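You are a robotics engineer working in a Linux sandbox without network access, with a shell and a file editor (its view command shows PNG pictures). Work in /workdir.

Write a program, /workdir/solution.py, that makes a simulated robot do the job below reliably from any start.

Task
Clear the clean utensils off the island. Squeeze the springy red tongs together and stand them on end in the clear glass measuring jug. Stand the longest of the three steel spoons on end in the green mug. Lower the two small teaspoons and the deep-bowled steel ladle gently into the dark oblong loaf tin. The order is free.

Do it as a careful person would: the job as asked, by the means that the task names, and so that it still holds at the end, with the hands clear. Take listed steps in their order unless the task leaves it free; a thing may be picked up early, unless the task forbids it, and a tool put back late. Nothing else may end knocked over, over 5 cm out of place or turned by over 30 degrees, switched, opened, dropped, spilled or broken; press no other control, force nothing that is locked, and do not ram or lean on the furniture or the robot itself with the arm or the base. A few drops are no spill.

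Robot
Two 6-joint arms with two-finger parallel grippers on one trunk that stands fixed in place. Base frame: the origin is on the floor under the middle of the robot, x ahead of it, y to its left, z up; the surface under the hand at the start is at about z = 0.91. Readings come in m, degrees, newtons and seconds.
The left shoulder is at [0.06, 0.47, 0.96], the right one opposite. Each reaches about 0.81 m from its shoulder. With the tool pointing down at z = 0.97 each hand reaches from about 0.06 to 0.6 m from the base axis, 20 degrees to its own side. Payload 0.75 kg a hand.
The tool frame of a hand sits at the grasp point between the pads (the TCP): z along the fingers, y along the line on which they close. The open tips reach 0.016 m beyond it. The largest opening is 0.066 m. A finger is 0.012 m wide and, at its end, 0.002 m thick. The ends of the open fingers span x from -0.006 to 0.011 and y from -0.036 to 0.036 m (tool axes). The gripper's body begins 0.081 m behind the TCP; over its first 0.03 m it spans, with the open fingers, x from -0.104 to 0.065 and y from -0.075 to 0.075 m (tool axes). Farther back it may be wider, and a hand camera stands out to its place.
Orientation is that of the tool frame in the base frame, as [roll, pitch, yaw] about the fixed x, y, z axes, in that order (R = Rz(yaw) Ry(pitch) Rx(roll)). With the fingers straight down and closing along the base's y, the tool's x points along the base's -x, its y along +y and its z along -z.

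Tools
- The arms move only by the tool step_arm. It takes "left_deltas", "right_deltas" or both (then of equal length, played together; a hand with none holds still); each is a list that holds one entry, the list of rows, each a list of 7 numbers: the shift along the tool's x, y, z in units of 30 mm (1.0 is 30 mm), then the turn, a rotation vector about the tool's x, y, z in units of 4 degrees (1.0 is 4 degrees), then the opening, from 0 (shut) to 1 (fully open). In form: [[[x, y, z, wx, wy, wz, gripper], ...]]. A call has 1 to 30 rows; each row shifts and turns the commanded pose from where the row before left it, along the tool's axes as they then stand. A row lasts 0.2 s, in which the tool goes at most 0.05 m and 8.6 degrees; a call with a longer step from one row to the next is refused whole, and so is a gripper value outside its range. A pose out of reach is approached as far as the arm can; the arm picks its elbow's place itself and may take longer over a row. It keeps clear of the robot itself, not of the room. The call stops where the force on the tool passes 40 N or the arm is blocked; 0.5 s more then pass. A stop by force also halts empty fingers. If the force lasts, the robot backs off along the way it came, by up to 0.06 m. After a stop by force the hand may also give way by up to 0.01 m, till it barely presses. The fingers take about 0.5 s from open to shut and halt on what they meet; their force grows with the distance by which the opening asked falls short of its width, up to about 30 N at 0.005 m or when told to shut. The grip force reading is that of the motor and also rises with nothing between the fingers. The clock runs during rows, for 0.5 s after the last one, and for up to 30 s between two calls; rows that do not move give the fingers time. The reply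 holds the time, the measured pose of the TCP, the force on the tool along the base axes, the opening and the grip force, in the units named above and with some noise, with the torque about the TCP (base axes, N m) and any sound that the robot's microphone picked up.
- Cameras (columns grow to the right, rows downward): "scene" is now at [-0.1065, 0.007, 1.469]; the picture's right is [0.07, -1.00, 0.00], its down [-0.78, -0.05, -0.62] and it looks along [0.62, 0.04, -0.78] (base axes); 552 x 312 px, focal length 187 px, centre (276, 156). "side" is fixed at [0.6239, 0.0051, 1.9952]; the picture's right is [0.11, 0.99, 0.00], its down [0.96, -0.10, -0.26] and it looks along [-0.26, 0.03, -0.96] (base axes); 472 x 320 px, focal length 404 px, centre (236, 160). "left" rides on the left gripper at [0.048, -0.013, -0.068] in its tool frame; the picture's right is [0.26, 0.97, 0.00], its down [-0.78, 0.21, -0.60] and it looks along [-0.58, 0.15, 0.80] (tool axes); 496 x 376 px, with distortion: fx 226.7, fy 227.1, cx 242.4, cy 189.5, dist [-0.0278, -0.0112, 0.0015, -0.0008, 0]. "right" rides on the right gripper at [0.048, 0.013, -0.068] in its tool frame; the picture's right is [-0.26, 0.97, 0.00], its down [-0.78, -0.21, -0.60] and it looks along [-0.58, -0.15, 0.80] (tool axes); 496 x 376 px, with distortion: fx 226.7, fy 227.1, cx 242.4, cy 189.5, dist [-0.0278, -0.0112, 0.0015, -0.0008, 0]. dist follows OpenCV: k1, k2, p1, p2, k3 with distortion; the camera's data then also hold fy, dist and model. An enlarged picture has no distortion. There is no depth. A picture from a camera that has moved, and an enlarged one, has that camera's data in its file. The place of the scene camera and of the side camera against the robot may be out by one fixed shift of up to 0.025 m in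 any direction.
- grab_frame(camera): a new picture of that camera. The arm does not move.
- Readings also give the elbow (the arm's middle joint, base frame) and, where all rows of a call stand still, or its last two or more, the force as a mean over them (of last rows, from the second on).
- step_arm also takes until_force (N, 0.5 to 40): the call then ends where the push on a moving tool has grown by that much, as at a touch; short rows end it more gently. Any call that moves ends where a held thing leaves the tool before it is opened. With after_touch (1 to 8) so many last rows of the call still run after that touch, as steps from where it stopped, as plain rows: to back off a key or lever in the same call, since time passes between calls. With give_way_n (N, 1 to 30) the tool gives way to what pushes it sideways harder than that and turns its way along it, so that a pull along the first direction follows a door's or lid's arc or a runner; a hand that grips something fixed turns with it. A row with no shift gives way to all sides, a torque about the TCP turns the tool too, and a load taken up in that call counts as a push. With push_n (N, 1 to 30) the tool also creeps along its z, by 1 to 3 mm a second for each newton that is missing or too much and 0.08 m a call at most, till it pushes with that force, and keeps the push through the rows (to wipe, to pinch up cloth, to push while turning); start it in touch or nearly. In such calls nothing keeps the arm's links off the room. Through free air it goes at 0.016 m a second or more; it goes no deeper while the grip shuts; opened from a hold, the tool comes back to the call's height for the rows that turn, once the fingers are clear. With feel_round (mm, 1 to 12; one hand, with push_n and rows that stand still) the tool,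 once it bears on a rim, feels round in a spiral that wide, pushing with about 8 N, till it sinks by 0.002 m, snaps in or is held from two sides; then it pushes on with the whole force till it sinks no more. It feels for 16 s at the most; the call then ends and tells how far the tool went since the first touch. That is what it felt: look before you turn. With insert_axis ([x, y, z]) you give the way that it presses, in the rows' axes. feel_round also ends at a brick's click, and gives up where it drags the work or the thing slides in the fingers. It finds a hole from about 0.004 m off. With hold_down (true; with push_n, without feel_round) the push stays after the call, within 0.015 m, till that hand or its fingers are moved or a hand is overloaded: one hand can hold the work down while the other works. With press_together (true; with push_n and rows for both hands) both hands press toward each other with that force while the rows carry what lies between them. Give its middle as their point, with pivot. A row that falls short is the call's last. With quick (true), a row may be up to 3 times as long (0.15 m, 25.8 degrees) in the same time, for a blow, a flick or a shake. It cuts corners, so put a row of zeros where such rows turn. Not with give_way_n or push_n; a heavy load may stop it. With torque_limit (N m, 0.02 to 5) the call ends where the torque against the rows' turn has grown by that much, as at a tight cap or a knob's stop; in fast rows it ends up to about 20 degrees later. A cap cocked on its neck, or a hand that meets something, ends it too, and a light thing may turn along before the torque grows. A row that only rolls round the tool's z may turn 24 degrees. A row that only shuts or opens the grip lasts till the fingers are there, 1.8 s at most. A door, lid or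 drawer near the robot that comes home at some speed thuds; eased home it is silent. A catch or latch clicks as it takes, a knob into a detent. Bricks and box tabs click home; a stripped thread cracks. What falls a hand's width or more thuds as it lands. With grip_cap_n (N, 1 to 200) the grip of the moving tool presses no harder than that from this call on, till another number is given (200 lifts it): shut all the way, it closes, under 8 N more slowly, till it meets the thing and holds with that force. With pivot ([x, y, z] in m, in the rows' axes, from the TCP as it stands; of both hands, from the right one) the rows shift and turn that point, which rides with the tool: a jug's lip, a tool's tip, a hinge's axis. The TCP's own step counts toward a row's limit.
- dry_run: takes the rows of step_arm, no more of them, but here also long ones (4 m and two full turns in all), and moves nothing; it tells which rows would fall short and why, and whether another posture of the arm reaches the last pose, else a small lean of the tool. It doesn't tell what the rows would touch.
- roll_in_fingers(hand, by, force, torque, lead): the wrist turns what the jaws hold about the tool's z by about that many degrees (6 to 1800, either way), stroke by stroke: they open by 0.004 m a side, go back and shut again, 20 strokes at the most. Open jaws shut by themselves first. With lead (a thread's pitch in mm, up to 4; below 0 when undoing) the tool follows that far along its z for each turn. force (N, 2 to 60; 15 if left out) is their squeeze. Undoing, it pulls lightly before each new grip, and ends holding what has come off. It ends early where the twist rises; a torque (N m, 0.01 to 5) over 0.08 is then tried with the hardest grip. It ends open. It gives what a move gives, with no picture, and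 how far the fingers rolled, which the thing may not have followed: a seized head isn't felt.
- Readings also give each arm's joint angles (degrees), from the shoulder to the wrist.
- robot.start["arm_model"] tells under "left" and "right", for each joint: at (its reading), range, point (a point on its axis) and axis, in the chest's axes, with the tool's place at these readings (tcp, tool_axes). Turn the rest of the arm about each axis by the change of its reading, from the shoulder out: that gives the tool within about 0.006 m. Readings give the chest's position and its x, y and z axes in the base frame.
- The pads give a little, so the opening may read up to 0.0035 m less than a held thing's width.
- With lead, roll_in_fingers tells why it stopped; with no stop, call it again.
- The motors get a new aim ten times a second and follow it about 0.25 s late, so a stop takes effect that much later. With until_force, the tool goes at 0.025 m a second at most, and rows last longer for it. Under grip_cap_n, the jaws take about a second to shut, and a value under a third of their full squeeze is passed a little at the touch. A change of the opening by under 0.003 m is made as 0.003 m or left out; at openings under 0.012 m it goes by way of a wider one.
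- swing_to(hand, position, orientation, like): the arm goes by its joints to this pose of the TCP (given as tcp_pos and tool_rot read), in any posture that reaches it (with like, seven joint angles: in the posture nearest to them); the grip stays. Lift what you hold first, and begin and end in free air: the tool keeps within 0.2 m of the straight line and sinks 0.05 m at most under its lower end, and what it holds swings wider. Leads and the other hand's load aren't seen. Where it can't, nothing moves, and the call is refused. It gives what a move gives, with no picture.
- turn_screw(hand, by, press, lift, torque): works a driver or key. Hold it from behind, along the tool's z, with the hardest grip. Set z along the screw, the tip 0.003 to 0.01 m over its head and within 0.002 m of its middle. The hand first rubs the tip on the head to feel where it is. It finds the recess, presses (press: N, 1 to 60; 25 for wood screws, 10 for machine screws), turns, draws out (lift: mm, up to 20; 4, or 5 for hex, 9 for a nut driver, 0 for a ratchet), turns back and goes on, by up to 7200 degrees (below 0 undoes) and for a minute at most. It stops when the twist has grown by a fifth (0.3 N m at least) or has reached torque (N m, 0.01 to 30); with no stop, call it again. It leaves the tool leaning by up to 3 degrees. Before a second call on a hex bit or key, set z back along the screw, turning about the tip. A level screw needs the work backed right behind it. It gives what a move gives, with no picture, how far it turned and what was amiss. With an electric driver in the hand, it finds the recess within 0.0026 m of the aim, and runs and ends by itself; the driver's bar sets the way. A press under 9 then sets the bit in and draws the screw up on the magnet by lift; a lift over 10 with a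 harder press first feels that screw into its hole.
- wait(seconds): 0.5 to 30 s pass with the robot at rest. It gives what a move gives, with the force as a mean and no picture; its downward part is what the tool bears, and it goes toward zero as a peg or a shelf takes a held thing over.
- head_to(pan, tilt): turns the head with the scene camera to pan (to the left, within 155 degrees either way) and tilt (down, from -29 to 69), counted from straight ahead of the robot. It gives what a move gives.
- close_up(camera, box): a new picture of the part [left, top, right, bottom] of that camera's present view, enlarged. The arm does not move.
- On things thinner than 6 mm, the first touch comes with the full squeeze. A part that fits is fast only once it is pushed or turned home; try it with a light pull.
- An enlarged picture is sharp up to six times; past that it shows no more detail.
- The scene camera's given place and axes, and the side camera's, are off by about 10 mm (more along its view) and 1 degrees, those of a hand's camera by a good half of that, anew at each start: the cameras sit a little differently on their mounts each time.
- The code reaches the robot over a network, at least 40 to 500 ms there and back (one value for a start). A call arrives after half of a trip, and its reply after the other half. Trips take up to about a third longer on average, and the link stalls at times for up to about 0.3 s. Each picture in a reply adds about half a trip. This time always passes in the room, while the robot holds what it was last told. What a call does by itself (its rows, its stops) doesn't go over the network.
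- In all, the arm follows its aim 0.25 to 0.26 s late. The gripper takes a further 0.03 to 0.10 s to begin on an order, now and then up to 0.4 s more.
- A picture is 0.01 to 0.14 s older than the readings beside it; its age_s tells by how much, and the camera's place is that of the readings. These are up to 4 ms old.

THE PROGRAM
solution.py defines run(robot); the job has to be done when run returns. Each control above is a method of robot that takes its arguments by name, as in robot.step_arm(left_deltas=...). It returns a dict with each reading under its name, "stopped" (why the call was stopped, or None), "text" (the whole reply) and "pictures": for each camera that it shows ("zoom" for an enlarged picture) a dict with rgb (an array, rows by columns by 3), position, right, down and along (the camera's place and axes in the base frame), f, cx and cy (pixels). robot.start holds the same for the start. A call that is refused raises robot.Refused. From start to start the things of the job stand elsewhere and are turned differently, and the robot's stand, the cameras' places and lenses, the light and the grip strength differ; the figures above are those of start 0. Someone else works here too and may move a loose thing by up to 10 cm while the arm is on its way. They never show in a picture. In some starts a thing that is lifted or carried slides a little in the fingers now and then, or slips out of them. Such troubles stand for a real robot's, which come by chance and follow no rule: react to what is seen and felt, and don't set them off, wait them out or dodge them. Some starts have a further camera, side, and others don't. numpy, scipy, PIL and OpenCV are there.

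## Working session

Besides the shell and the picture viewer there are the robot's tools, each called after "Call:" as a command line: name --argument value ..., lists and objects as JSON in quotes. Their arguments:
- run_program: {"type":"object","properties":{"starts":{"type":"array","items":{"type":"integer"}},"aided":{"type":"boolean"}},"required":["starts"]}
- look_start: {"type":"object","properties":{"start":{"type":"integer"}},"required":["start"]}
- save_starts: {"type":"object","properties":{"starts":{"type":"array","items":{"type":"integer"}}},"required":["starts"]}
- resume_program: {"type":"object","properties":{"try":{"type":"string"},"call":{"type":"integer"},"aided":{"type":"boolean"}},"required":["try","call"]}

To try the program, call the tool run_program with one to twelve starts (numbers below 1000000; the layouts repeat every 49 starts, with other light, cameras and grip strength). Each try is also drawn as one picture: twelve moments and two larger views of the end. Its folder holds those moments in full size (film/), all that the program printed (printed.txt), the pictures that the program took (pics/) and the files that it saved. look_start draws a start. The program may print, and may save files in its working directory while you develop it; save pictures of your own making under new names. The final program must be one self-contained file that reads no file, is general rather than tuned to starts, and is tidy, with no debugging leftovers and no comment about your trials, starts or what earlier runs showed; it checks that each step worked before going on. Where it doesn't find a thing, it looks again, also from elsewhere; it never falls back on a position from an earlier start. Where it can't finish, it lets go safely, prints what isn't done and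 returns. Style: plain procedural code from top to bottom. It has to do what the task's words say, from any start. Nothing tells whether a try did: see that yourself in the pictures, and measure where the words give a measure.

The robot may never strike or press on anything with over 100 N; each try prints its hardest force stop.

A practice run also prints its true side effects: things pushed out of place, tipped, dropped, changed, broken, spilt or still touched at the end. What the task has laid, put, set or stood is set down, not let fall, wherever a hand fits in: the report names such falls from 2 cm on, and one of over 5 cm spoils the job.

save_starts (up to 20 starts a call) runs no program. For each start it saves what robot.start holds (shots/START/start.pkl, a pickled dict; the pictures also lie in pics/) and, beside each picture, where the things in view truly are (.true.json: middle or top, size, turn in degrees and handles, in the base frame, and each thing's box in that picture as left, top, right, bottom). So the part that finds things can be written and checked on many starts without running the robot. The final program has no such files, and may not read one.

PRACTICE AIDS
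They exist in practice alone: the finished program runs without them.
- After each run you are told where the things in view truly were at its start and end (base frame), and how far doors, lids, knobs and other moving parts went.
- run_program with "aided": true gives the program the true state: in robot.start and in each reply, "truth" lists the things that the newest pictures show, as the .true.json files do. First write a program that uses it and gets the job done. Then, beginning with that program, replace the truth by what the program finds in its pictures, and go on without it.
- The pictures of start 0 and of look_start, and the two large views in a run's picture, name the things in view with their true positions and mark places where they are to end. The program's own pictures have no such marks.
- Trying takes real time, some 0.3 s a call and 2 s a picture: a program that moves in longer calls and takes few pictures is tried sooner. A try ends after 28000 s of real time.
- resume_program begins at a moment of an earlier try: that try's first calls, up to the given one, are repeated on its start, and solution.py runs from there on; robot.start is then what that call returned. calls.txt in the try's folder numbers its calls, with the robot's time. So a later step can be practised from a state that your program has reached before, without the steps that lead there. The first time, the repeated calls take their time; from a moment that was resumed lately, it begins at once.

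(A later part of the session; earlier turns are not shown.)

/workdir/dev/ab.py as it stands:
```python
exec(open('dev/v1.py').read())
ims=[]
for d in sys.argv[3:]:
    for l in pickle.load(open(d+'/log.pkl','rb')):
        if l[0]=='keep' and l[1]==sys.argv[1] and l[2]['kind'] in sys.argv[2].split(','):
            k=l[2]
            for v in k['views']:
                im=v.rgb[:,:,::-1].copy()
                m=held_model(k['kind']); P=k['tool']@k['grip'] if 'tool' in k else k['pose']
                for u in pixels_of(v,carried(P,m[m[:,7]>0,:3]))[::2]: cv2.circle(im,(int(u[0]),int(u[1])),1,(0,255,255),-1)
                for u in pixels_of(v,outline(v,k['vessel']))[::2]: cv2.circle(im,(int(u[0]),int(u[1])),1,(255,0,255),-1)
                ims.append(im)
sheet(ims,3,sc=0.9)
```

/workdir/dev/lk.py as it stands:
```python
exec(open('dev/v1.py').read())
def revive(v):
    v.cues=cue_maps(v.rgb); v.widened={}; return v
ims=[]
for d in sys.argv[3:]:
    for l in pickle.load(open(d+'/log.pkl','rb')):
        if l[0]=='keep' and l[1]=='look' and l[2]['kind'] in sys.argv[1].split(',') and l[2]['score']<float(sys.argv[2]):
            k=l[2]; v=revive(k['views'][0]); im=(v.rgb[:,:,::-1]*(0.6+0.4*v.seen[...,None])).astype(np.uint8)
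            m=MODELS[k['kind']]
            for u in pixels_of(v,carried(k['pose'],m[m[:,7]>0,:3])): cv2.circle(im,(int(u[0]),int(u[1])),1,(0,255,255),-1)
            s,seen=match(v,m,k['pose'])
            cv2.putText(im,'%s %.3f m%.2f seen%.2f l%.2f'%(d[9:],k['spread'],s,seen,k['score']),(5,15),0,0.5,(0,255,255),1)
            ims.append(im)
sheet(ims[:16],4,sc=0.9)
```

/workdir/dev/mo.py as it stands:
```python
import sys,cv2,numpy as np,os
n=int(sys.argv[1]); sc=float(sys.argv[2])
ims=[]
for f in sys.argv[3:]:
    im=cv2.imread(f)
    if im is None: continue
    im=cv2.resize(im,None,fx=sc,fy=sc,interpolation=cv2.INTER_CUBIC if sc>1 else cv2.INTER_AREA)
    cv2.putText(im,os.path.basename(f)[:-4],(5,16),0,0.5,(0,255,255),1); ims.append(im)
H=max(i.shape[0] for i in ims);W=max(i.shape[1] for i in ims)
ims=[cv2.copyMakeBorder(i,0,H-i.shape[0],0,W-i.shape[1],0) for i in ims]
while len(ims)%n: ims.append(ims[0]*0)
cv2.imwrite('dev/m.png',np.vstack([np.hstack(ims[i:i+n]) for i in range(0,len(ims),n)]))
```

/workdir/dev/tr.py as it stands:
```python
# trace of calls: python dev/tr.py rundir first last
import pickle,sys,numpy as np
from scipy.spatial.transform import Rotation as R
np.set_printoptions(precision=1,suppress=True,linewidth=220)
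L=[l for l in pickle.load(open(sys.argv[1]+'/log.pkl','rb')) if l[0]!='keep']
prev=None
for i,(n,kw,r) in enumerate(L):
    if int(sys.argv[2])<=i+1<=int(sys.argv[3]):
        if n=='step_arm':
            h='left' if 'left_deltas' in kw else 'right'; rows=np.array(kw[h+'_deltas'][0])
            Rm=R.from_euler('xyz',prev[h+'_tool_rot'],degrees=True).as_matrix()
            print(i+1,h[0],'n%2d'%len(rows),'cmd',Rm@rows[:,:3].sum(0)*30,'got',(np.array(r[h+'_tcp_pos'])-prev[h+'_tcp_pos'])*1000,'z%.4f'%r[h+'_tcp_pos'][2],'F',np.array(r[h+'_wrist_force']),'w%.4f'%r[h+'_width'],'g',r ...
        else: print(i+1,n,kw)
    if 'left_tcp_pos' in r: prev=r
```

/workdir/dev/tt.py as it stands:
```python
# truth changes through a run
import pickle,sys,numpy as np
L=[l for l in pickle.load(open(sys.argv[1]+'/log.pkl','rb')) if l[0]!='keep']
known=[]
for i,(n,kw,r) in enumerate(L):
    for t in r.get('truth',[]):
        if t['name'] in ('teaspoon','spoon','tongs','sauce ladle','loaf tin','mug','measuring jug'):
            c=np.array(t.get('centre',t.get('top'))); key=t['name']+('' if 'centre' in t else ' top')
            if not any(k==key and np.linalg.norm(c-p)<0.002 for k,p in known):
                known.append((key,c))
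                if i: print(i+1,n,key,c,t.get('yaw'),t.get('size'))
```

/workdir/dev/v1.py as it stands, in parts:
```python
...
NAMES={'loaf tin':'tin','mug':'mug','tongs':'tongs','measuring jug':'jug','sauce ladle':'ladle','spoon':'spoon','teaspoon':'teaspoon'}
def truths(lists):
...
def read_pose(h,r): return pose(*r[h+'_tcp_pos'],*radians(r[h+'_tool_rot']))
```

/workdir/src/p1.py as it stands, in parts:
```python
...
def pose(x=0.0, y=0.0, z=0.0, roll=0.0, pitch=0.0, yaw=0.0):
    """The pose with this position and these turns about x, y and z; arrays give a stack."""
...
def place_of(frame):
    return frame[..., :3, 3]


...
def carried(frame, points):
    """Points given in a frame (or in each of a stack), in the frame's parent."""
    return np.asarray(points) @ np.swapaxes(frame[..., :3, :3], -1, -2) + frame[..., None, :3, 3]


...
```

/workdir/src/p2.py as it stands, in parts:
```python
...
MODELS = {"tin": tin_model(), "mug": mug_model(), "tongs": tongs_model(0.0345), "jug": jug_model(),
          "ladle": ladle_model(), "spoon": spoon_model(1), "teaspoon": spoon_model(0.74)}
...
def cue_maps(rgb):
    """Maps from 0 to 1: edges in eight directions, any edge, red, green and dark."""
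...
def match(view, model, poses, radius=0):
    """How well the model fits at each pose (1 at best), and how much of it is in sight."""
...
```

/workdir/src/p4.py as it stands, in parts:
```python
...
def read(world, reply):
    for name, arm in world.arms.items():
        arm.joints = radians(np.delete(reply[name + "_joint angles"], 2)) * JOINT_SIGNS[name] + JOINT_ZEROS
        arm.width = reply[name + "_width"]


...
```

View /workdir/dev/m.png

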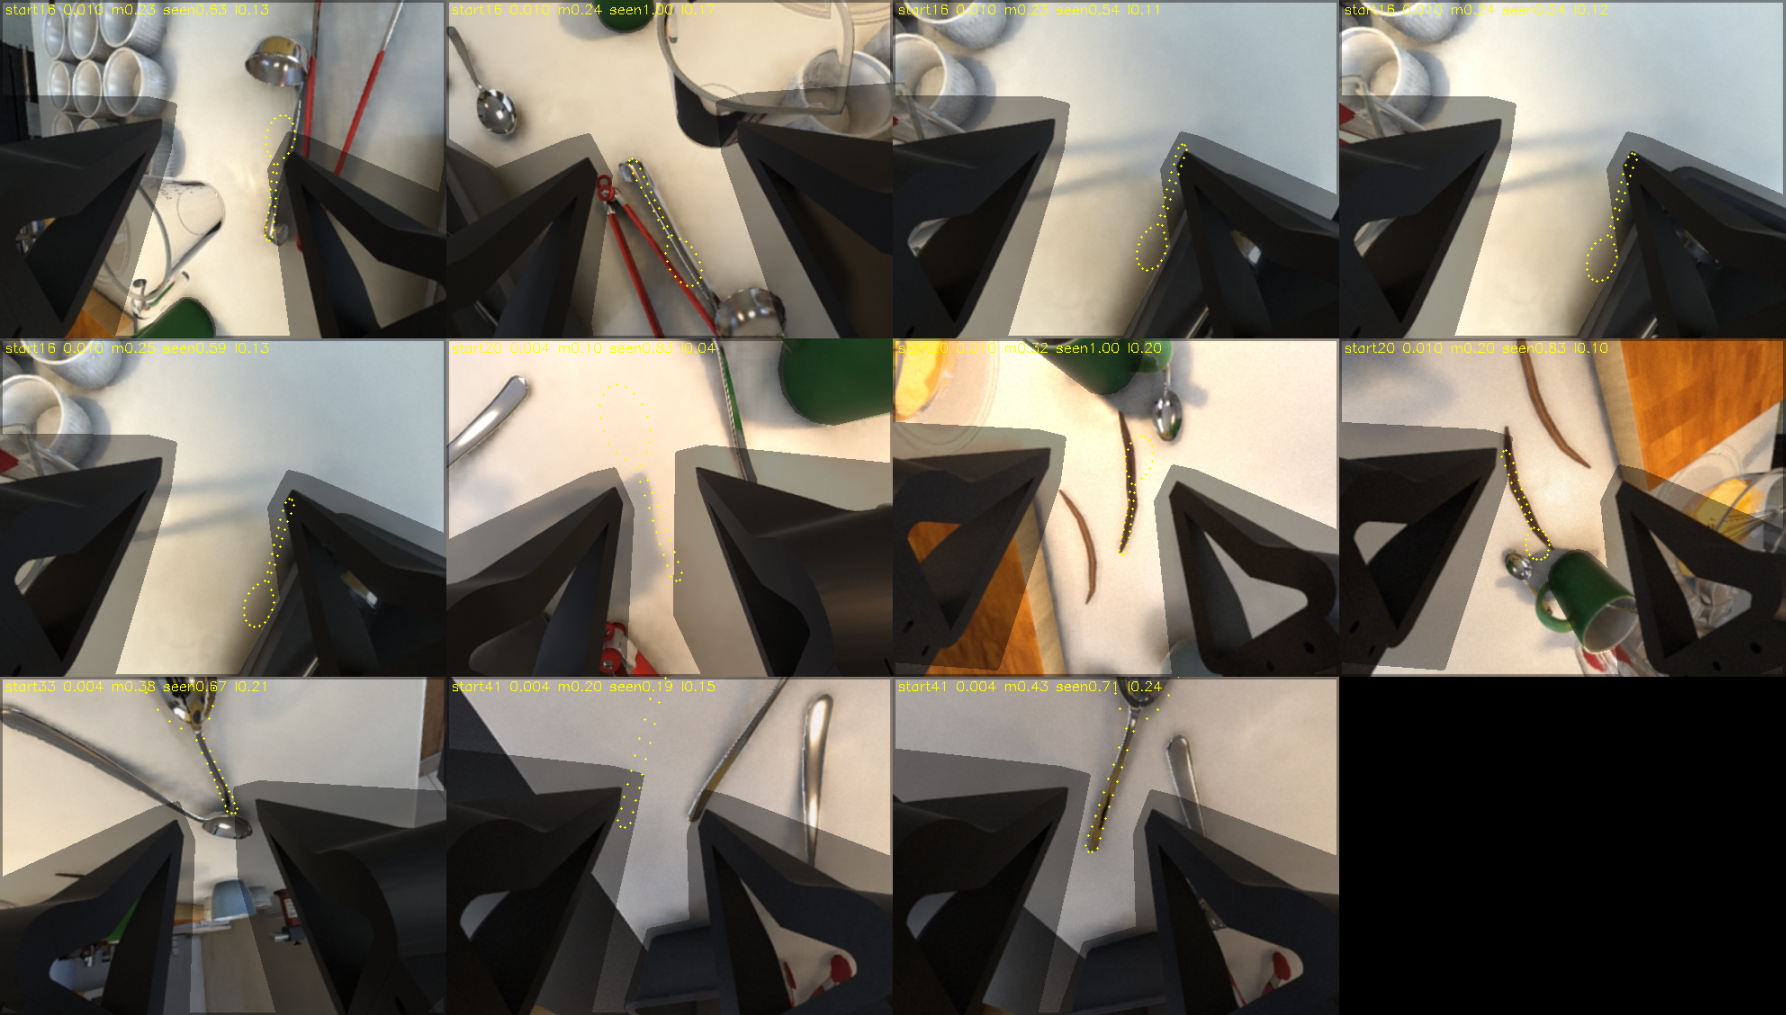

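```bash
cd /workdir; export OMP_NUM_THREADS=1 OPENBLAS_NUM_THREADS=1; sed -n '/^284 /,/^325 /p' runs/008_start33/notes.txt | cut -c1-170; python dev/tt.py runs/008_start33 | tail -22; python dev/tr.py runs/008_start33 296 316; python dev/ab.py above tongs runs/008_start33; cp dev/m.png dev/m1.png; python dev/ab.py after tongs runs/008_start33; python dev/mo.py 1 1 dev/m1.png dev/m.png
```

```text
284 lost ladle 0.48 [ 0.0088 -0.012   0.    ]
285 find ladle None [(0.48), (0.3), (0.23), (0.21)] [(0.47)] [ 0.597 -0.331  0.91 ]
285 plan teaspoon 9.7 6.0 ('right', 0, (0.006), array([26., -3.,  0.]))
290 look 0.01 teaspoon 0.53 [-0.0001 -0.0035  0.    ]
292 look 0.004 teaspoon 0.46 [-0.0019 -0.0013  0.    ]
293 down [ 0.0013 -0.0004  0.0025]
294 down [-0.0003  0.0013 -0.0002]
295 lower 0.007 0.0084
296 lower 0.0043 0.0071
296 touch -0.0028 [ 0.0003 -0.0002 -0.0027]
297 shut 0.0043 [ 0.0003 -0.0002 -0.    ]
299 placing 3.7 [[53.0, 29.0, 65.0, -21.0, 93.0, 124.0], [53.0, 33.0, 77.0, -21.0, 78.0, 130.0]]
303 above 0.0043 [0.0004 0.0007 0.0012]
306 lower 0.007 0.0078
307 lower 0.0058 0.0016
308 lower 0.0042 0.0005
308 set down 0.0036 [0.0018 0.0016 0.0066] 0.0043
318 plan ladle 0.3 0.0 ('right', 1, (-0.012), array([0., 0., 0.]))
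323 look 0.01 ladle 0.3 [-0.0105  0.0069  0.    ]
325 look 0.004 ladle 0.19 [0.0006 0.0032 0.    ]
265 step_arm tongs [ 0.662 -0.039  1.187] 71.0 [0.269, 0.045, 0.03]
265 step_arm measuring jug top [ 0.678 -0.031  0.949] -43.0 [0.055, 0.055]
265 step_arm measuring jug [0.696 0.024 0.946] -43.0 [0.155, 0.109, 0.118]
269 step_arm tongs [ 0.663 -0.041  1.127] 70.0 [0.269, 0.045, 0.03]
270 step_arm tongs [ 0.656 -0.038  1.126] 63.0 [0.269, 0.045, 0.03]
271 step_arm tongs [ 0.653 -0.038  1.125] 60.0 [0.269, 0.045, 0.03]
272 step_arm tongs [ 0.651 -0.039  1.124] 59.0 [0.269, 0.045, 0.03]
273 step_arm tongs [ 0.649 -0.041  1.123] 58.0 [0.269, 0.045, 0.03]
274 step_arm tongs [ 0.648 -0.039  1.058] 54.0 [0.269, 0.045, 0.03]
274 step_arm measuring jug top [0.735 0.024 0.949] -35.0 [0.055, 0.055]
274 step_arm measuring jug [0.745 0.08  0.946] -35.0 [0.155, 0.109, 0.118]
275 step_arm tongs [ 0.651 -0.041  1.059] 53.0 [0.269, 0.045, 0.03]
276 step_arm tongs [ 0.617 -0.105  1.011] 41.0 [0.269, 0.045, 0.03]
279 step_arm tongs [ 0.558 -0.243  0.925] 57.0 [0.269, 0.045, 0.03]
279 step_arm sauce ladle [ 0.588 -0.342  0.94 ] 87.0 [0.201, 0.056, 0.059]
297 step_arm teaspoon [0.373 0.111 0.917] -115.0 [0.14, 0.029, 0.014]
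298 step_arm teaspoon [0.377 0.111 1.029] -116.0 [0.14, 0.029, 0.014]
300 step_arm teaspoon [ 0.383 -0.188  1.01 ] 111.0 [0.14, 0.029, 0.014]
304 step_arm teaspoon [ 0.381 -0.187  0.959] 110.0 [0.14, 0.029, 0.014]
305 step_arm teaspoon [ 0.383 -0.187  0.93 ] 111.0 [0.14, 0.029, 0.014]
306 step_arm teaspoon [ 0.383 -0.187  0.922] 111.0 [0.14, 0.029, 0.014]
309 step_arm teaspoon [ 0.385 -0.187  0.921] 111.0 [0.14, 0.029, 0.014]
296 r n 4 cmd [ 0. -0. -5.] got [-0.2 -0.5 -6.4] z0.9309 F [4.5 7.8 6.2] w0.0316 g 0.0 t1.5  
297 r n 1 cmd [0. 0. 0.] got [ 0.2 -0.3 -0.4] z0.9305 F [-13.2 -19.8   0.5] w0.0043 g 28.4 t1.0  
298 r n 8 cmd [  6.4   5.3 143.9] got [  1.   -0.9 108.8] z1.0393 F [-0.4  0.2 -9.8] w0.0043 g 28.8 t2.3  
299 grab_frame {'camera': 'right'}
300 r n25 cmd [207.5 -98.5  10. ] got [   6.6 -270.   -16. ] z1.0233 F [13.8 18.7  5.9] w0.0043 g 29.1 t6.6  
301 close_up {'camera': 'scene', 'box': [238, 94, 444, 210]}
302 close_up {'camera': 'left', 'box': [166, 113, 292, 209]}
303 grab_frame {'camera': 'right'}
304 r n 7 cmd [ -1.3   2.4 -69.3] got [ -2.    0.4 -51. ] z0.9723 F [2.1 3.4 7.3] w0.0043 g 28.8 t2.9  
305 r n 6 cmd [  0.8   0.3 -27.9] got [  1.6  -0.3 -28.7] z0.9436 F [2.  3.4 7.4] w0.0043 g 28.6 t1.8  
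306 r n 4 cmd [-0.1  0.  -7.6] got [-0.1 -0.1 -7.9] z0.9357 F [2.3 2.9 7.3] w0.0043 g 28.2 t1.5  
307 r n 4 cmd [-0.1  0.  -6.5] got [ 0.5  0.2 -1.9] z0.9338 F [ 4.6  6.5 17.1] w0.0043 g 28.5 t1.5  
308 r n 4 cmd [-0.1  0.  -4.8] got [ 1.3  0.3 -0.3] z0.9335 F [ 5.3  9.8 21.7] w0.0043 g 28.4 t1.5  
309 r n 4 cmd [0. 0. 0.] got [0.  0.1 0.2] z0.9337 F [1.8 3.9 1.5] w0.0176 g 0.1 t2.7  
310 r n 8 cmd [  1.8   1.4 131.2] got [ -0.3  -0.3 100.5] z1.0342 F [ -2.1  -1.9 -10.6] w0.0176 g 0.0 t2.3  
311 r n 1 cmd [0. 0. 0.] got [ 0.2 -0.4  0.9] z1.0351 F [-1.5 -1.4 -8.8] w0.0659 g 0.1 t1.2  
312 grab_frame {'camera': 'right'}
313 r n22 cmd [-153.   -31.5  141.2] got [ -79.2 -277.1  191.7] z1.2268 F [13.5 -2.5 12. ] w0.0659 g 0.0 t5.4  
314 close_up {'camera': 'scene', 'box': [238, 94, 444, 210]}
315 close_up {'camera': 'left', 'box': [166, 113, 292, 208]}
316 l n 5 cmd [-20.5   3.3  11.2] got [-17.7   1.5   6. ] z1.2287 F [-0.9  2.5 -7.7] w0.0657 g 0.1 t2.3  
```

View /workdir/dev/m.png

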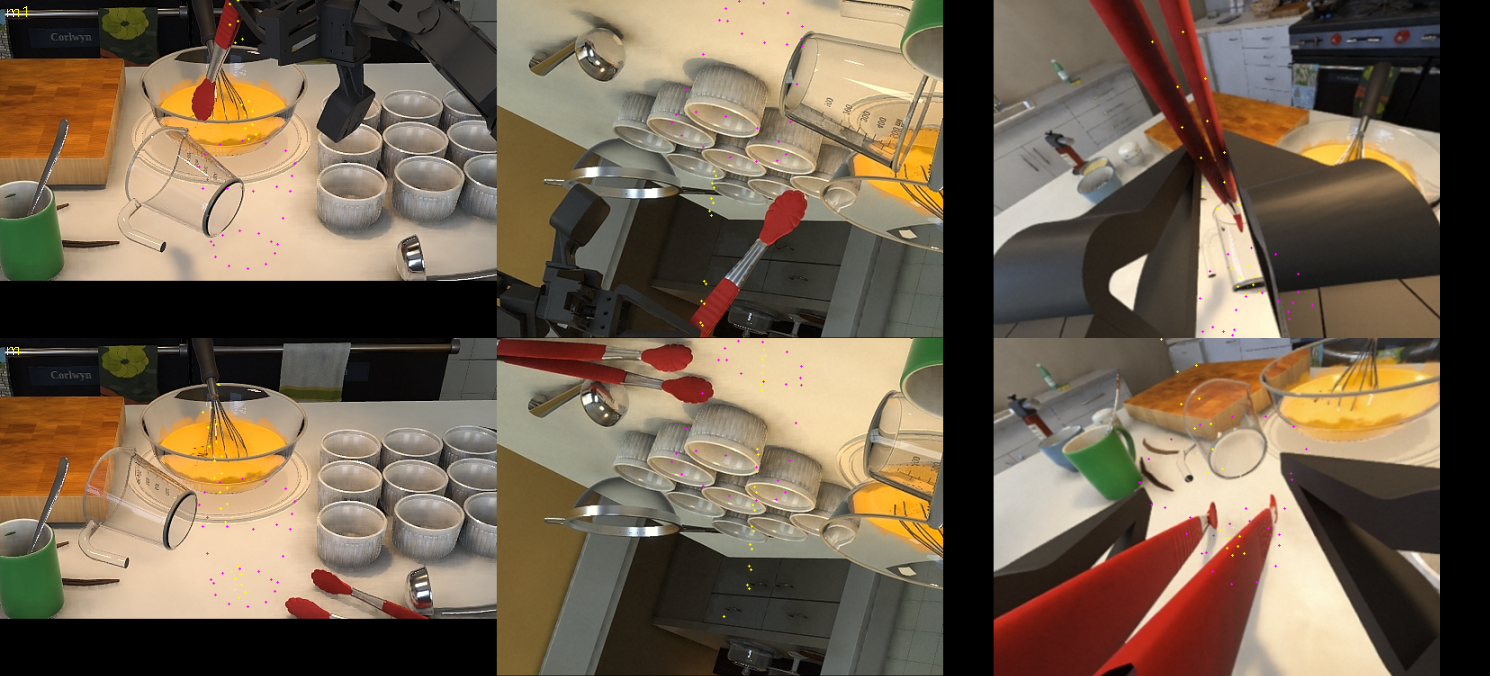

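```bash
cd /workdir; export OMP_NUM_THREADS=1 OPENBLAS_NUM_THREADS=1; sed -n '/^232 /,/^284 /p' runs/008_start33/notes.txt | cut -c1-170; python dev/tt.py runs/008_start33 | grep -E '^2[3-6]'; python dev/tr.py runs/008_start33 258 266; cat > dev/gs.py <<'E'
# in-hand truth against the prediction
exec(open('dev/v1.py').read())
INV={v:k for k,v in NAMES.items()}
for d in sys.argv[1:]:
    L=pickle.load(open(d+'/log.pkl','rb')); g=None; n=0
    for l in L:
        if l[0]=='keep':
            if l[1]=='grip': g=l[2]; base=None; out=[]; 
            continue
        n+=1
        if g is None or 'truth' not in l[2] or l[0]!='step_arm': continue
        r=l[2]; h=g['arm']; T=read_pose(h,r)
        if r[h+'_grip_force']<5 or r[h+'_width']<0.002:
            print(d[9:],g['kind'],h[0],' '.join(out),'LOST' if r[h+'_width']<0.002 else ''); g=None; continue
        c=[np.array(t['centre']) for t in r['truth'] if t['name']==INV[g['kind']] and 'centre' in t]
        if not c: continue
        c=min(c,key=lambda c:norm(c-place_of(T))); loc=carried(inv(T@g['grip']),[c])[0]*1000
        if base is None: base=loc; out.append('%d'%n)
        s='%d,%d,%d'%tuple(np.round(loc-base))
        if len(out)<2 or norm(loc-last)>3: out.append('[%s]'%s); last=loc
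E
python dev/gs.py runs/008_start*
```

```text
232 plan tongs 24.4 17.3 ('right', 1, (-0.042), array([ -1., -14.,  -3.]))
232 shift tongs [ 0.502 -0.234  0.91 ] [ 0.522 -0.154  0.91 ] 1.5 ('right', 0, 1, array([0.004, 0.018, 0.046, 0.001]))
234 look 0.01 tongs 0.56 [-0.007  -0.0009  0.    ]
236 look 0.004 tongs 0.34 [ 0.0002 -0.0023  0.    ]
237 down [-0.0006  0.0019 -0.0005]
238 down [ 0.0004 -0.0004 -0.0009]
239 lower 0.007 0.0068
239 touch 0.0003 [ 0.0003 -0.0013  0.0052]
240 shut 0.0034 [-0.0001 -0.0004 -0.0023]
244 lower 0.007 0.0067
245 lower 0.0049 0.0047
250 lost tongs 0.72 [0.0074 0.0047 0.    ]
251 find tongs None [(0.72), (0.72), (0.69), (0.68)] [(0.81)] [ 0.529 -0.15   0.91 ]
251 plan tongs 6.2 0.4 ('right', 1, (-0.018), array([ 5., -1.,  1.]))
256 look 0.01 tongs 0.68 [-0.0021  0.002   0.    ]
258 look 0.004 tongs 0.57 [ 0.0023 -0.0034  0.    ]
259 down [-0.0003  0.0022  0.0019]
260 down [-0.0007 -0.0051 -0.0047]
261 lower 0.0036 0.0029
261 touch 0.0007 [ 0.0012 -0.0044  0.0054]
262 shut 0.0115 [ 0.0003  0.0002 -0.0006]
264 placing 3.2 [[30.0, 54.0, 19.0, 39.0, 29.0, 144.0], [31.0, 53.0, 48.0, 101.0, 17.0, 77.0]]
268 above 0.0115 [-0.0009 -0.0016  0.001 ]
271 lower 0.007 0.0058
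272 lower 0.007 0.0079
273 lower 0.007 0.0059
274 lower 0.007 0.0731
274 set down -0.0248 [-0.0077  0.0029 -0.0218] 0.0106
284 lost ladle 0.48 [ 0.0088 -0.012   0.    ]
240 step_arm tongs [ 0.506 -0.251  0.925] -89.0 [0.269, 0.045, 0.03]
241 step_arm tongs [ 0.504 -0.252  0.951] -90.0 [0.269, 0.045, 0.03]
242 step_arm tongs [ 0.533 -0.172  0.979] -101.0 [0.269, 0.045, 0.03]
243 step_arm tongs [ 0.533 -0.17   0.94 ] -101.0 [0.269, 0.045, 0.03]
244 step_arm tongs [ 0.534 -0.17   0.934] -101.0 [0.269, 0.045, 0.03]
245 step_arm tongs [ 0.534 -0.169  0.928] -101.0 [0.269, 0.045, 0.03]
246 step_arm tongs [ 0.535 -0.169  0.925] -101.0 [0.269, 0.045, 0.03]
262 step_arm tongs [ 0.525 -0.167  0.925] -108.0 [0.269, 0.045, 0.03]
263 step_arm tongs [ 0.527 -0.163  1.02 ] -104.0 [0.269, 0.045, 0.03]
265 step_arm tongs [ 0.662 -0.039  1.187] 71.0 [0.269, 0.045, 0.03]
265 step_arm measuring jug top [ 0.678 -0.031  0.949] -43.0 [0.055, 0.055]
265 step_arm measuring jug [0.696 0.024 0.946] -43.0 [0.155, 0.109, 0.118]
269 step_arm tongs [ 0.663 -0.041  1.127] 70.0 [0.269, 0.045, 0.03]
258 grab_frame {'camera': 'right'}
259 r n 4 cmd [ 4.6  2.3 -9.7] got [  1.8   0.3 -13.2] z0.9599 F [-27.5 -15.9  -7.7] w0.0601 g 0.0 t1.9  
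260 r n 4 cmd [ -2.1  -6.4 -24.1] got [  0.   -7.2 -23.4] z0.9365 F [-18.  -12.6  -3. ] w0.0601 g 0.0 t1.5  
261 r n 3 cmd [ 1.6  1.  -4.1] got [ 1.5  0.9 -2.5] z0.9340 F [-2.2 -0.6  4.2] w0.0601 g 0.0 t1.3  
262 r n 1 cmd [0. 0. 0.] got [ 0.1  0.8 -0.7] z0.9333 F [21.8 13.6 15.5] w0.0115 g 29.2 t1.3  
263 r n 8 cmd [  8.5   7.9 138.8] got [ -1.8   1.6 108. ] z1.0413 F [ 5.1  3.4 -5.5] w0.0115 g 29.3 t2.3  
264 grab_frame {'camera': 'right'}
265 r n20 cmd [168.5 117.5  63.4] got [124.9  95.8 165. ] z1.2063 F [-26.4 -10.5  -8.3] w0.0115 g 29.4 t5.1  
266 close_up {'camera': 'scene', 'box': [207, 35, 372, 129]}
start0 teaspoon l 56 [0,0,0] 
start0 teaspoon r 88 [0,0,0] [-7,-6,1] [-6,-3,2] 
start0 spoon l 149 [0,0,0] [5,-1,-2] [2,1,-3] 
start0 tongs r 181 [0,0,0] [-5,-22,14] [-3,-30,16] [-1,-33,17] 
start0 ladle r 218 [0,0,0] [1,-5,-2] [-1,-17,0] 
start15 teaspoon l 56 [0,0,0] [0,5,-3] [2,1,-2] 
start15 teaspoon l 90 [0,0,0] 
start15 spoon l 137 [0,0,0] [-5,7,2] [-3,9,3] 
start15 tongs r 172 [0,0,0] [0,-3,-1] 
start15 ladle r 224 [0,0,0] [-3,-2,0] [-4,-1,3] [-4,-1,7] [-2,0,3] 
start16 teaspoon l  LOST
start16 teaspoon l 79 [0,0,0] [-4,2,1] 
start16 ladle r 148 [0,0,0] LOST
start16 spoon l 194 [0,0,0] [-3,3,3] 
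start16 tongs r 242 [0,0,0] [-1,-11,-3] [-4,-11,-4] 
start16 ladle r 277 [0,0,0] [1,2,2] 
start16 teaspoon l 347 [0,0,0] [3,-1,1] 
start2 teaspoon l 58 [0,0,0] [3,-5,4] 
start2 teaspoon l 91 [0,0,0] [15,9,2] [16,-1,1] [16,-1,-2] 
start2 ladle r 127 [0,0,0] [-6,-2,0] 
start2 spoon l 159 [0,0,0] [-10,12,9] [-7,15,8] [-4,15,8] 
start2 tongs r 203 [0,0,0] [-11,-16,12] [-7,-22,13] [-4,-22,13] 
start20 teaspoon l 75 [0,0,0] [1,2,3] 
start20 ladle r 113 [0,0,0] [-1,-2,2] 
start20 spoon l 153 [0,0,0] [-2,-4,-2] 
start20 tongs r 186 [0,0,0] 
start20 tongs r 211 [0,0,0] [-2,-1,-2] 
start25 teaspoon l 56 [0,0,0] [-10,-8,2] 
start25 teaspoon l 92 [0,0,0] [-1,1,6] 
start25 spoon l 147 [0,0,0] [6,-18,-10] [8,-22,-9] [10,-25,-8] 
start25 tongs r 178 [0,0,0] [2,-3,-3] 
start25 ladle r 210 [0,0,0] 
start27 teaspoon l 58 [0,0,0] 
start27 teaspoon l 92 [0,0,0] 
start27 spoon l 153 [0,0,0] [0,3,1] 
start27 tongs l 182 [0,0,0] 
start27 tongs l 206 [0,0,0] [2,2,-2] 
start33 teaspoon l  LOST
start33 teaspoon l  LOST
start33 teaspoon l 114 [0,0,0] [-1,3,-1] 
start33 spoon l  LOST
start33 spoon l 213 [0,0,0] [-5,-5,2] 
start33 tongs r 241 [0,0,0] 
start33 tongs r 263 [0,0,0] [0,-2,-2] [-2,-5,-1] [-8,-6,1] [-13,-6,3] [-19,-6,6] [-25,-6,9] [-32,-7,17] 
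start33 teaspoon r 298 [0,0,0] 
start41 teaspoon l 59 [0,0,0] [4,0,3] 
start41 teaspoon l 107 [0,0,0] [7,0,2] 
start41 ladle r 139 [0,0,0] [6,5,-1] 
start41 spoon l 174 [0,0,0] [5,-7,-6] [5,-10,-6] 
start41 tongs r 202 [0,0,0] [0,5,0] 
start41 tongs l 223 [0,0,0] [-5,-10,4] [-7,-12,4] 
start43 teaspoon l 55 [0,0,0] LOST
start43 teaspoon l 77 [0,0,0] [4,-6,4] 
start43 spoon l 142 [0,0,0] [-2,-3,6] 
start43 tongs r 172 [0,0,0] [1,-1,-5] 
start43 tongs r 196 [0,0,0] [3,0,-4] 
```

```bash
cd /workdir; export OMP_NUM_THREADS=1 OPENBLAS_NUM_THREADS=1; sed -i 's/^sheet(ims,3,sc=0.9)/import os; sheet(ims,int(os.environ.get("N",3)),sc=float(os.environ.get("SC",0.9)))/; s/^                for u in pixels_of(v,outline(v,k\[.vessel.\]))/                if "vessel" in k:\n                  for u in pixels_of(v,outline(v,k["vessel"]))/' dev/ab.py; N=5 SC=0.75 python dev/ab.py lifted tongs,spoon runs/008_start*
```

```text
(no output)
```

View /workdir/dev/m.png

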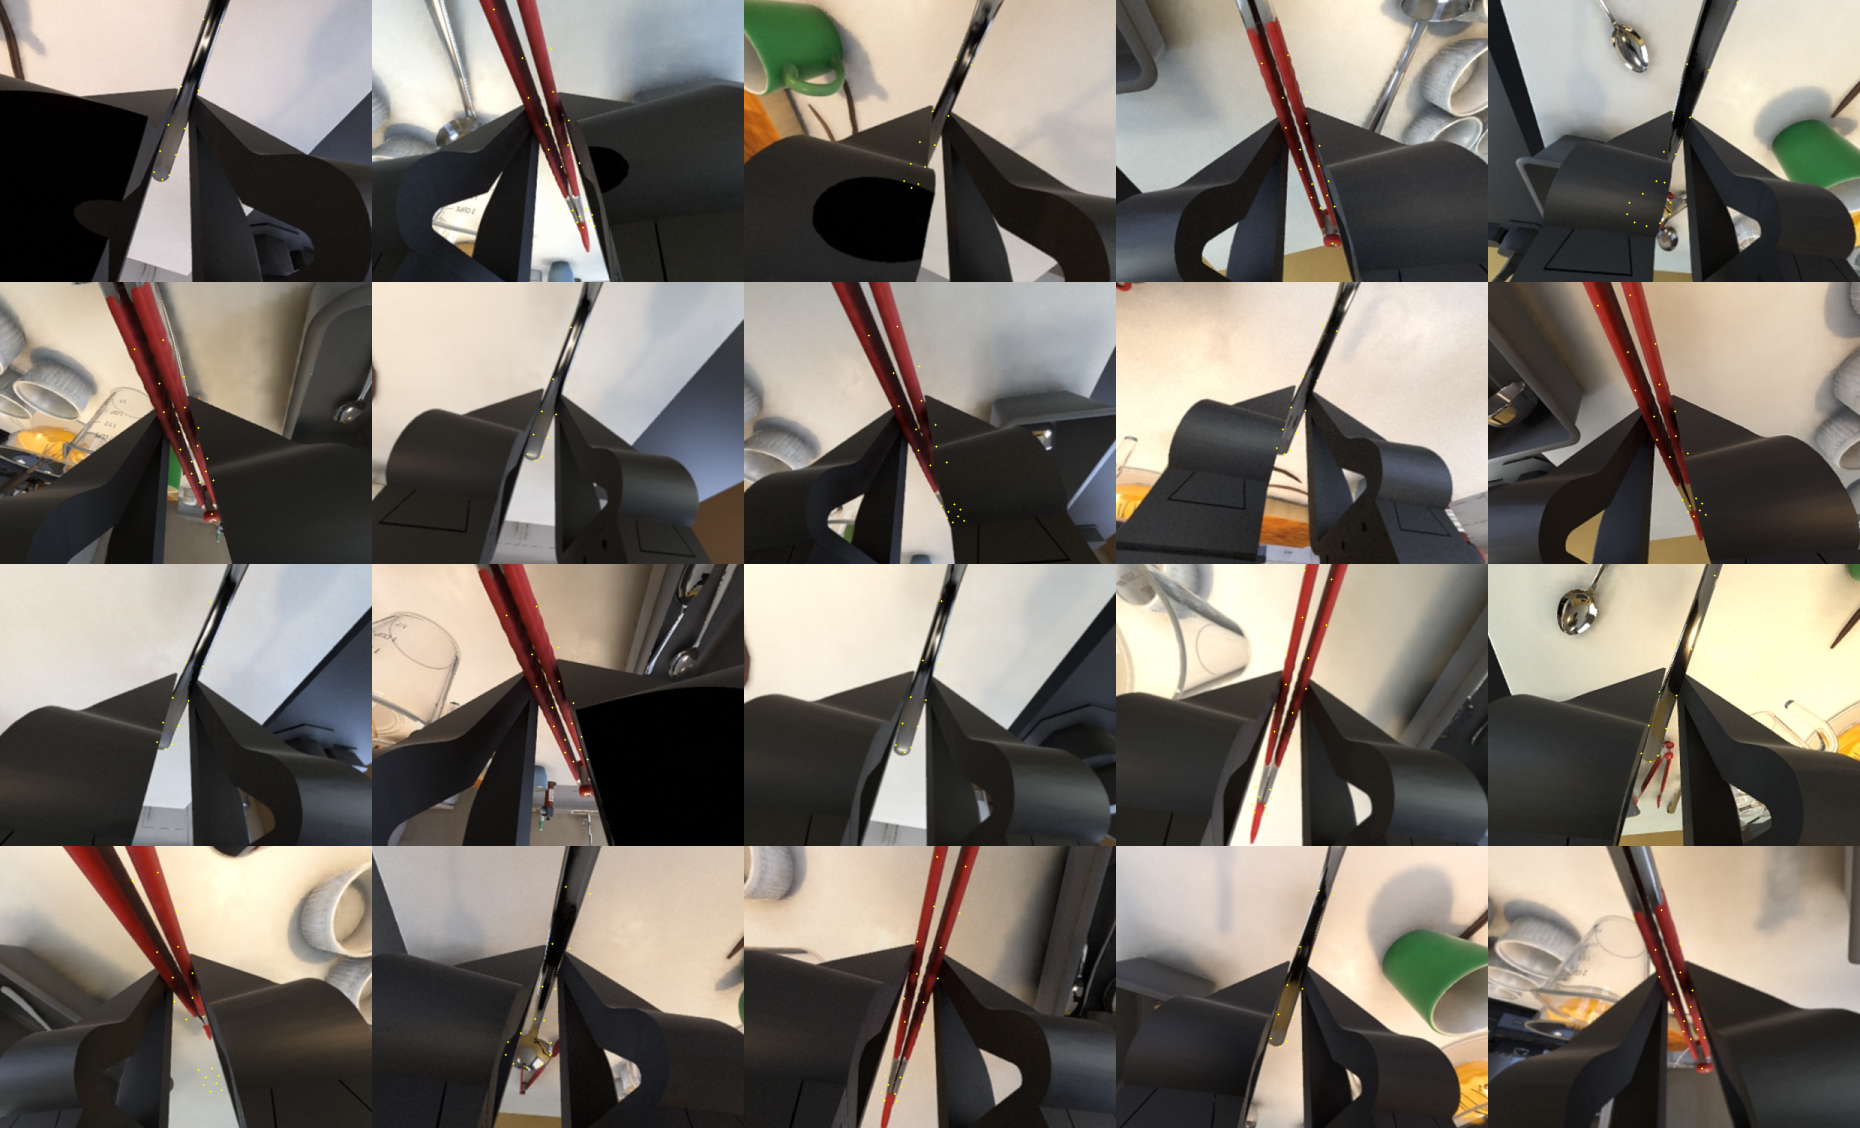

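```bash
cd /workdir; export OMP_NUM_THREADS=1 OPENBLAS_NUM_THREADS=1; cat >> dev/v1.py <<'E'
def revive(v):
    v.cues=cue_maps(v.rgb); v.widened={}; return v
def load(d): return pickle.load(open(d+'/log.pkl','rb'))
def map_to_truth(L):
    M=[l[2]['things'] for l in L if l[0]=='keep' and l[1]=='map'][0]; T=truths([l[2].get('truth',[]) for l in L[:12] if l[0]!='keep'])
    P=[(place_of(t.pose),min([place_of(u.pose) for u in T if u.kind==t.kind],key=lambda p:norm(p-place_of(t.pose)))) for t in M if any(u.kind==t.kind for u in T)]
    A,B=np.array(P).transpose(1,0,2); a,b=A-A.mean(0),B-B.mean(0)
    th=np.arctan2((a[:,0]*b[:,1]-a[:,1]*b[:,0]).sum(),(a[:,:2]*b[:,:2]).sum())
    return pose(*B.mean(0))@pose(yaw=th)@pose(*-A.mean(0))
E
cat > dev/lk2.py <<'E'
exec(open('dev/v1.py').read())
R={}
for d in sys.argv[1:]:
    L=load(d); X=map_to_truth(L); last=[]
    for l in L:
        if l[0]=='grab_frame': last=l[2].get('truth',[])
        if l[0]=='keep' and l[1]=='look':
            k=l[2]; v=revive(k['views'][0]); s,seen=match(v,MODELS[k['kind']],k['pose'])
            e=min([norm(place_of(t.pose-X@k['pose'])) for t in truths([last]) if t.kind==k['kind']],default=1)
            R.setdefault((k['kind'],k['spread'],e<0.012),[]).append('%.2f/%.1f'%((s-0.25*(1-seen))/max(seen,0.5),seen)+('' if e<0.012 else '(%s %d)'%(d[14:],e*1000)))
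for k in sorted(R): print(k,len(R[k]),' '.join(sorted(R[k])[:9] if k[2] else sorted(R[k])))
E
python dev/lk2.py runs/008_start*
```

```text
('ladle', 0.004, np.False_) 8 0.06/0.2(15 76) 0.33/0.8(16 15) 0.40/0.8(43 13) 0.41/0.7(27 19) 0.42/0.7(33 12) 0.44/0.7(27 19) 0.44/0.7(27 20) 0.48/0.6(15 13)
('ladle', 0.004, np.True_) 15 0.35/0.9 0.41/0.7 0.44/0.7 0.44/0.7 0.44/0.7 0.44/0.7 0.44/0.8 0.45/0.7 0.45/0.7
('ladle', 0.01, np.False_) 4 0.44/0.9(27 13) 0.45/1.0(27 16) 0.48/1.0(27 16) 0.48/1.0(27 17)
('ladle', 0.01, np.True_) 22 0.32/1.0 0.38/1.0 0.40/0.9 0.44/1.0 0.45/1.0 0.48/0.7 0.50/0.8 0.50/1.0 0.50/1.0
('spoon', 0.004, np.True_) 11 0.49/0.8 0.57/0.6 0.57/0.6 0.58/0.5 0.58/0.6 0.61/0.5 0.62/0.5 0.63/0.6 0.67/0.5
('spoon', 0.01, np.True_) 11 0.40/1.0 0.44/1.0 0.46/0.9 0.52/1.0 0.54/0.8 0.54/0.9 0.57/0.8 0.57/1.0 0.60/1.0
('teaspoon', 0.004, np.False_) 2 0.00/0.2(41 55) 0.07/0.8(20 84)
('teaspoon', 0.004, np.True_) 25 0.41/0.8 0.43/0.9 0.45/0.7 0.46/0.8 0.47/0.9 0.48/0.6 0.48/0.9 0.49/0.6 0.50/0.9
('teaspoon', 0.01, np.False_) 7 0.19/0.8(20 112) 0.21/0.5(16 118) 0.22/0.6(16 199) 0.23/0.5(16 107) 0.24/1.0(16 188) 0.25/0.6(16 107) 0.32/1.0(20 137)
('teaspoon', 0.01, np.True_) 27 0.35/0.9 0.44/1.0 0.44/1.0 0.45/1.0 0.46/1.0 0.46/1.0 0.46/1.0 0.47/1.0 0.48/1.0
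('tongs', 0.004, np.False_) 2 0.38/0.8(2 26) 0.80/0.6(43 15)
('tongs', 0.004, np.True_) 15 0.28/0.2 0.31/0.2 0.31/0.2 0.39/0.3 0.56/0.8 0.58/0.8 0.61/0.8 0.62/0.9 0.64/0.8
('tongs', 0.01, np.False_) 2 0.63/1.0(20 12) 0.77/0.6(43 15)
('tongs', 0.01, np.True_) 15 0.53/0.9 0.54/0.9 0.57/0.9 0.63/1.0 0.66/1.0 0.67/0.9 0.68/1.0 0.68/1.0 0.69/1.0
```

```bash
cd /workdir; export OMP_NUM_THREADS=1 OPENBLAS_NUM_THREADS=1; python dev/lk.py tongs 0.5 runs/008_start*; python dev/tt.py runs/008_start16 | head -40 | cut -c1-100
```

```text
58 step_arm teaspoon [0.364 0.33  0.917] -80.0 [0.14, 0.029, 0.014]
60 step_arm teaspoon [0.353 0.348 0.917] -75.0 [0.14, 0.029, 0.014]
79 step_arm teaspoon [0.484 0.48  1.027] -172.0 [0.14, 0.029, 0.014]
81 step_arm teaspoon [0.337 0.066 1.017] 91.0 [0.14, 0.029, 0.014]
85 step_arm teaspoon [0.336 0.07  0.965] 91.0 [0.14, 0.029, 0.014]
86 step_arm teaspoon [0.335 0.068 0.934] 91.0 [0.14, 0.029, 0.014]
87 step_arm teaspoon [0.336 0.068 0.927] 91.0 [0.14, 0.029, 0.014]
88 step_arm teaspoon [0.335 0.069 0.922] 91.0 [0.14, 0.029, 0.014]
114 step_arm teaspoon [0.358 0.348 0.918] -59.0 [0.14, 0.029, 0.014]
115 step_arm teaspoon [0.353 0.345 0.923] -67.0 [0.14, 0.029, 0.014]
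147 step_arm sauce ladle [ 0.596 -0.171  0.94 ] -99.0 [0.201, 0.056, 0.059]
148 step_arm sauce ladle [ 0.596 -0.17   1.041] -101.0 [0.201, 0.056, 0.059]
150 step_arm sauce ladle [ 0.53  -0.016  0.937] -91.0 [0.201, 0.056, 0.059]
194 step_arm spoon [0.437 0.28  1.026] -90.0 [0.189, 0.039, 0.018]
196 step_arm spoon [0.67  0.252 1.117] 176.0 [0.189, 0.039, 0.018]
200 step_arm spoon [0.67  0.251 1.045] 177.0 [0.189, 0.039, 0.018]
201 step_arm spoon [0.664 0.253 1.02 ] 176.0 [0.189, 0.039, 0.018]
202 step_arm spoon [0.664 0.253 1.013] 176.0 [0.189, 0.039, 0.018]
203 step_arm spoon [0.664 0.253 1.006] 176.0 [0.189, 0.039, 0.018]
204 step_arm spoon [0.667 0.251 0.992] 174.0 [0.189, 0.039, 0.018]
240 step_arm sauce ladle [ 0.528 -0.015  0.938] -90.0 [0.201, 0.056, 0.059]
241 step_arm tongs [ 0.476 -0.062  0.925] -101.0 [0.269, 0.045, 0.03]
242 step_arm tongs [ 0.476 -0.061  1.034] -101.0 [0.269, 0.045, 0.03]
244 step_arm tongs [0.617 0.049 1.171] 117.0 [0.269, 0.045, 0.03]
248 step_arm tongs [0.614 0.055 1.091] 113.0 [0.269, 0.045, 0.03]
249 step_arm tongs [0.617 0.058 1.054] 113.0 [0.269, 0.045, 0.03]
251 step_arm tongs [0.614 0.057 1.053] 102.0 [0.269, 0.045, 0.03]
252 step_arm tongs [0.624 0.026 1.049] 67.0 [0.269, 0.045, 0.03]
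276 step_arm sauce ladle [ 0.54  -0.014  0.934] -94.0 [0.201, 0.056, 0.059]
277 step_arm sauce ladle [ 0.543 -0.014  1.039] -94.0 [0.201, 0.056, 0.059]
279 step_arm sauce ladle [0.37  0.074 1.024] -84.0 [0.201, 0.056, 0.059]
283 step_arm sauce ladle [0.372 0.082 0.982] -85.0 [0.201, 0.056, 0.059]
284 step_arm teaspoon [0.34  0.067 0.921] 93.0 [0.14, 0.029, 0.014]
284 step_arm loaf tin [0.356 0.068 0.945] -88.0 [0.25, 0.13, 0.07]
284 step_arm sauce ladle [0.375 0.076 0.946] -85.0 [0.201, 0.056, 0.059]
285 step_arm sauce ladle [0.375 0.076 0.938] -85.0 [0.201, 0.056, 0.059]
287 step_arm teaspoon [0.336 0.066 0.921] 91.0 [0.14, 0.029, 0.014]
287 step_arm sauce ladle [0.369 0.073 0.939] -91.0 [0.201, 0.056, 0.059]
345 step_arm teaspoon [0.354 0.342 0.917] -44.0 [0.14, 0.029, 0.014]
347 step_arm teaspoon [0.351 0.342 1.031] -45.0 [0.14, 0.029, 0.014]
```

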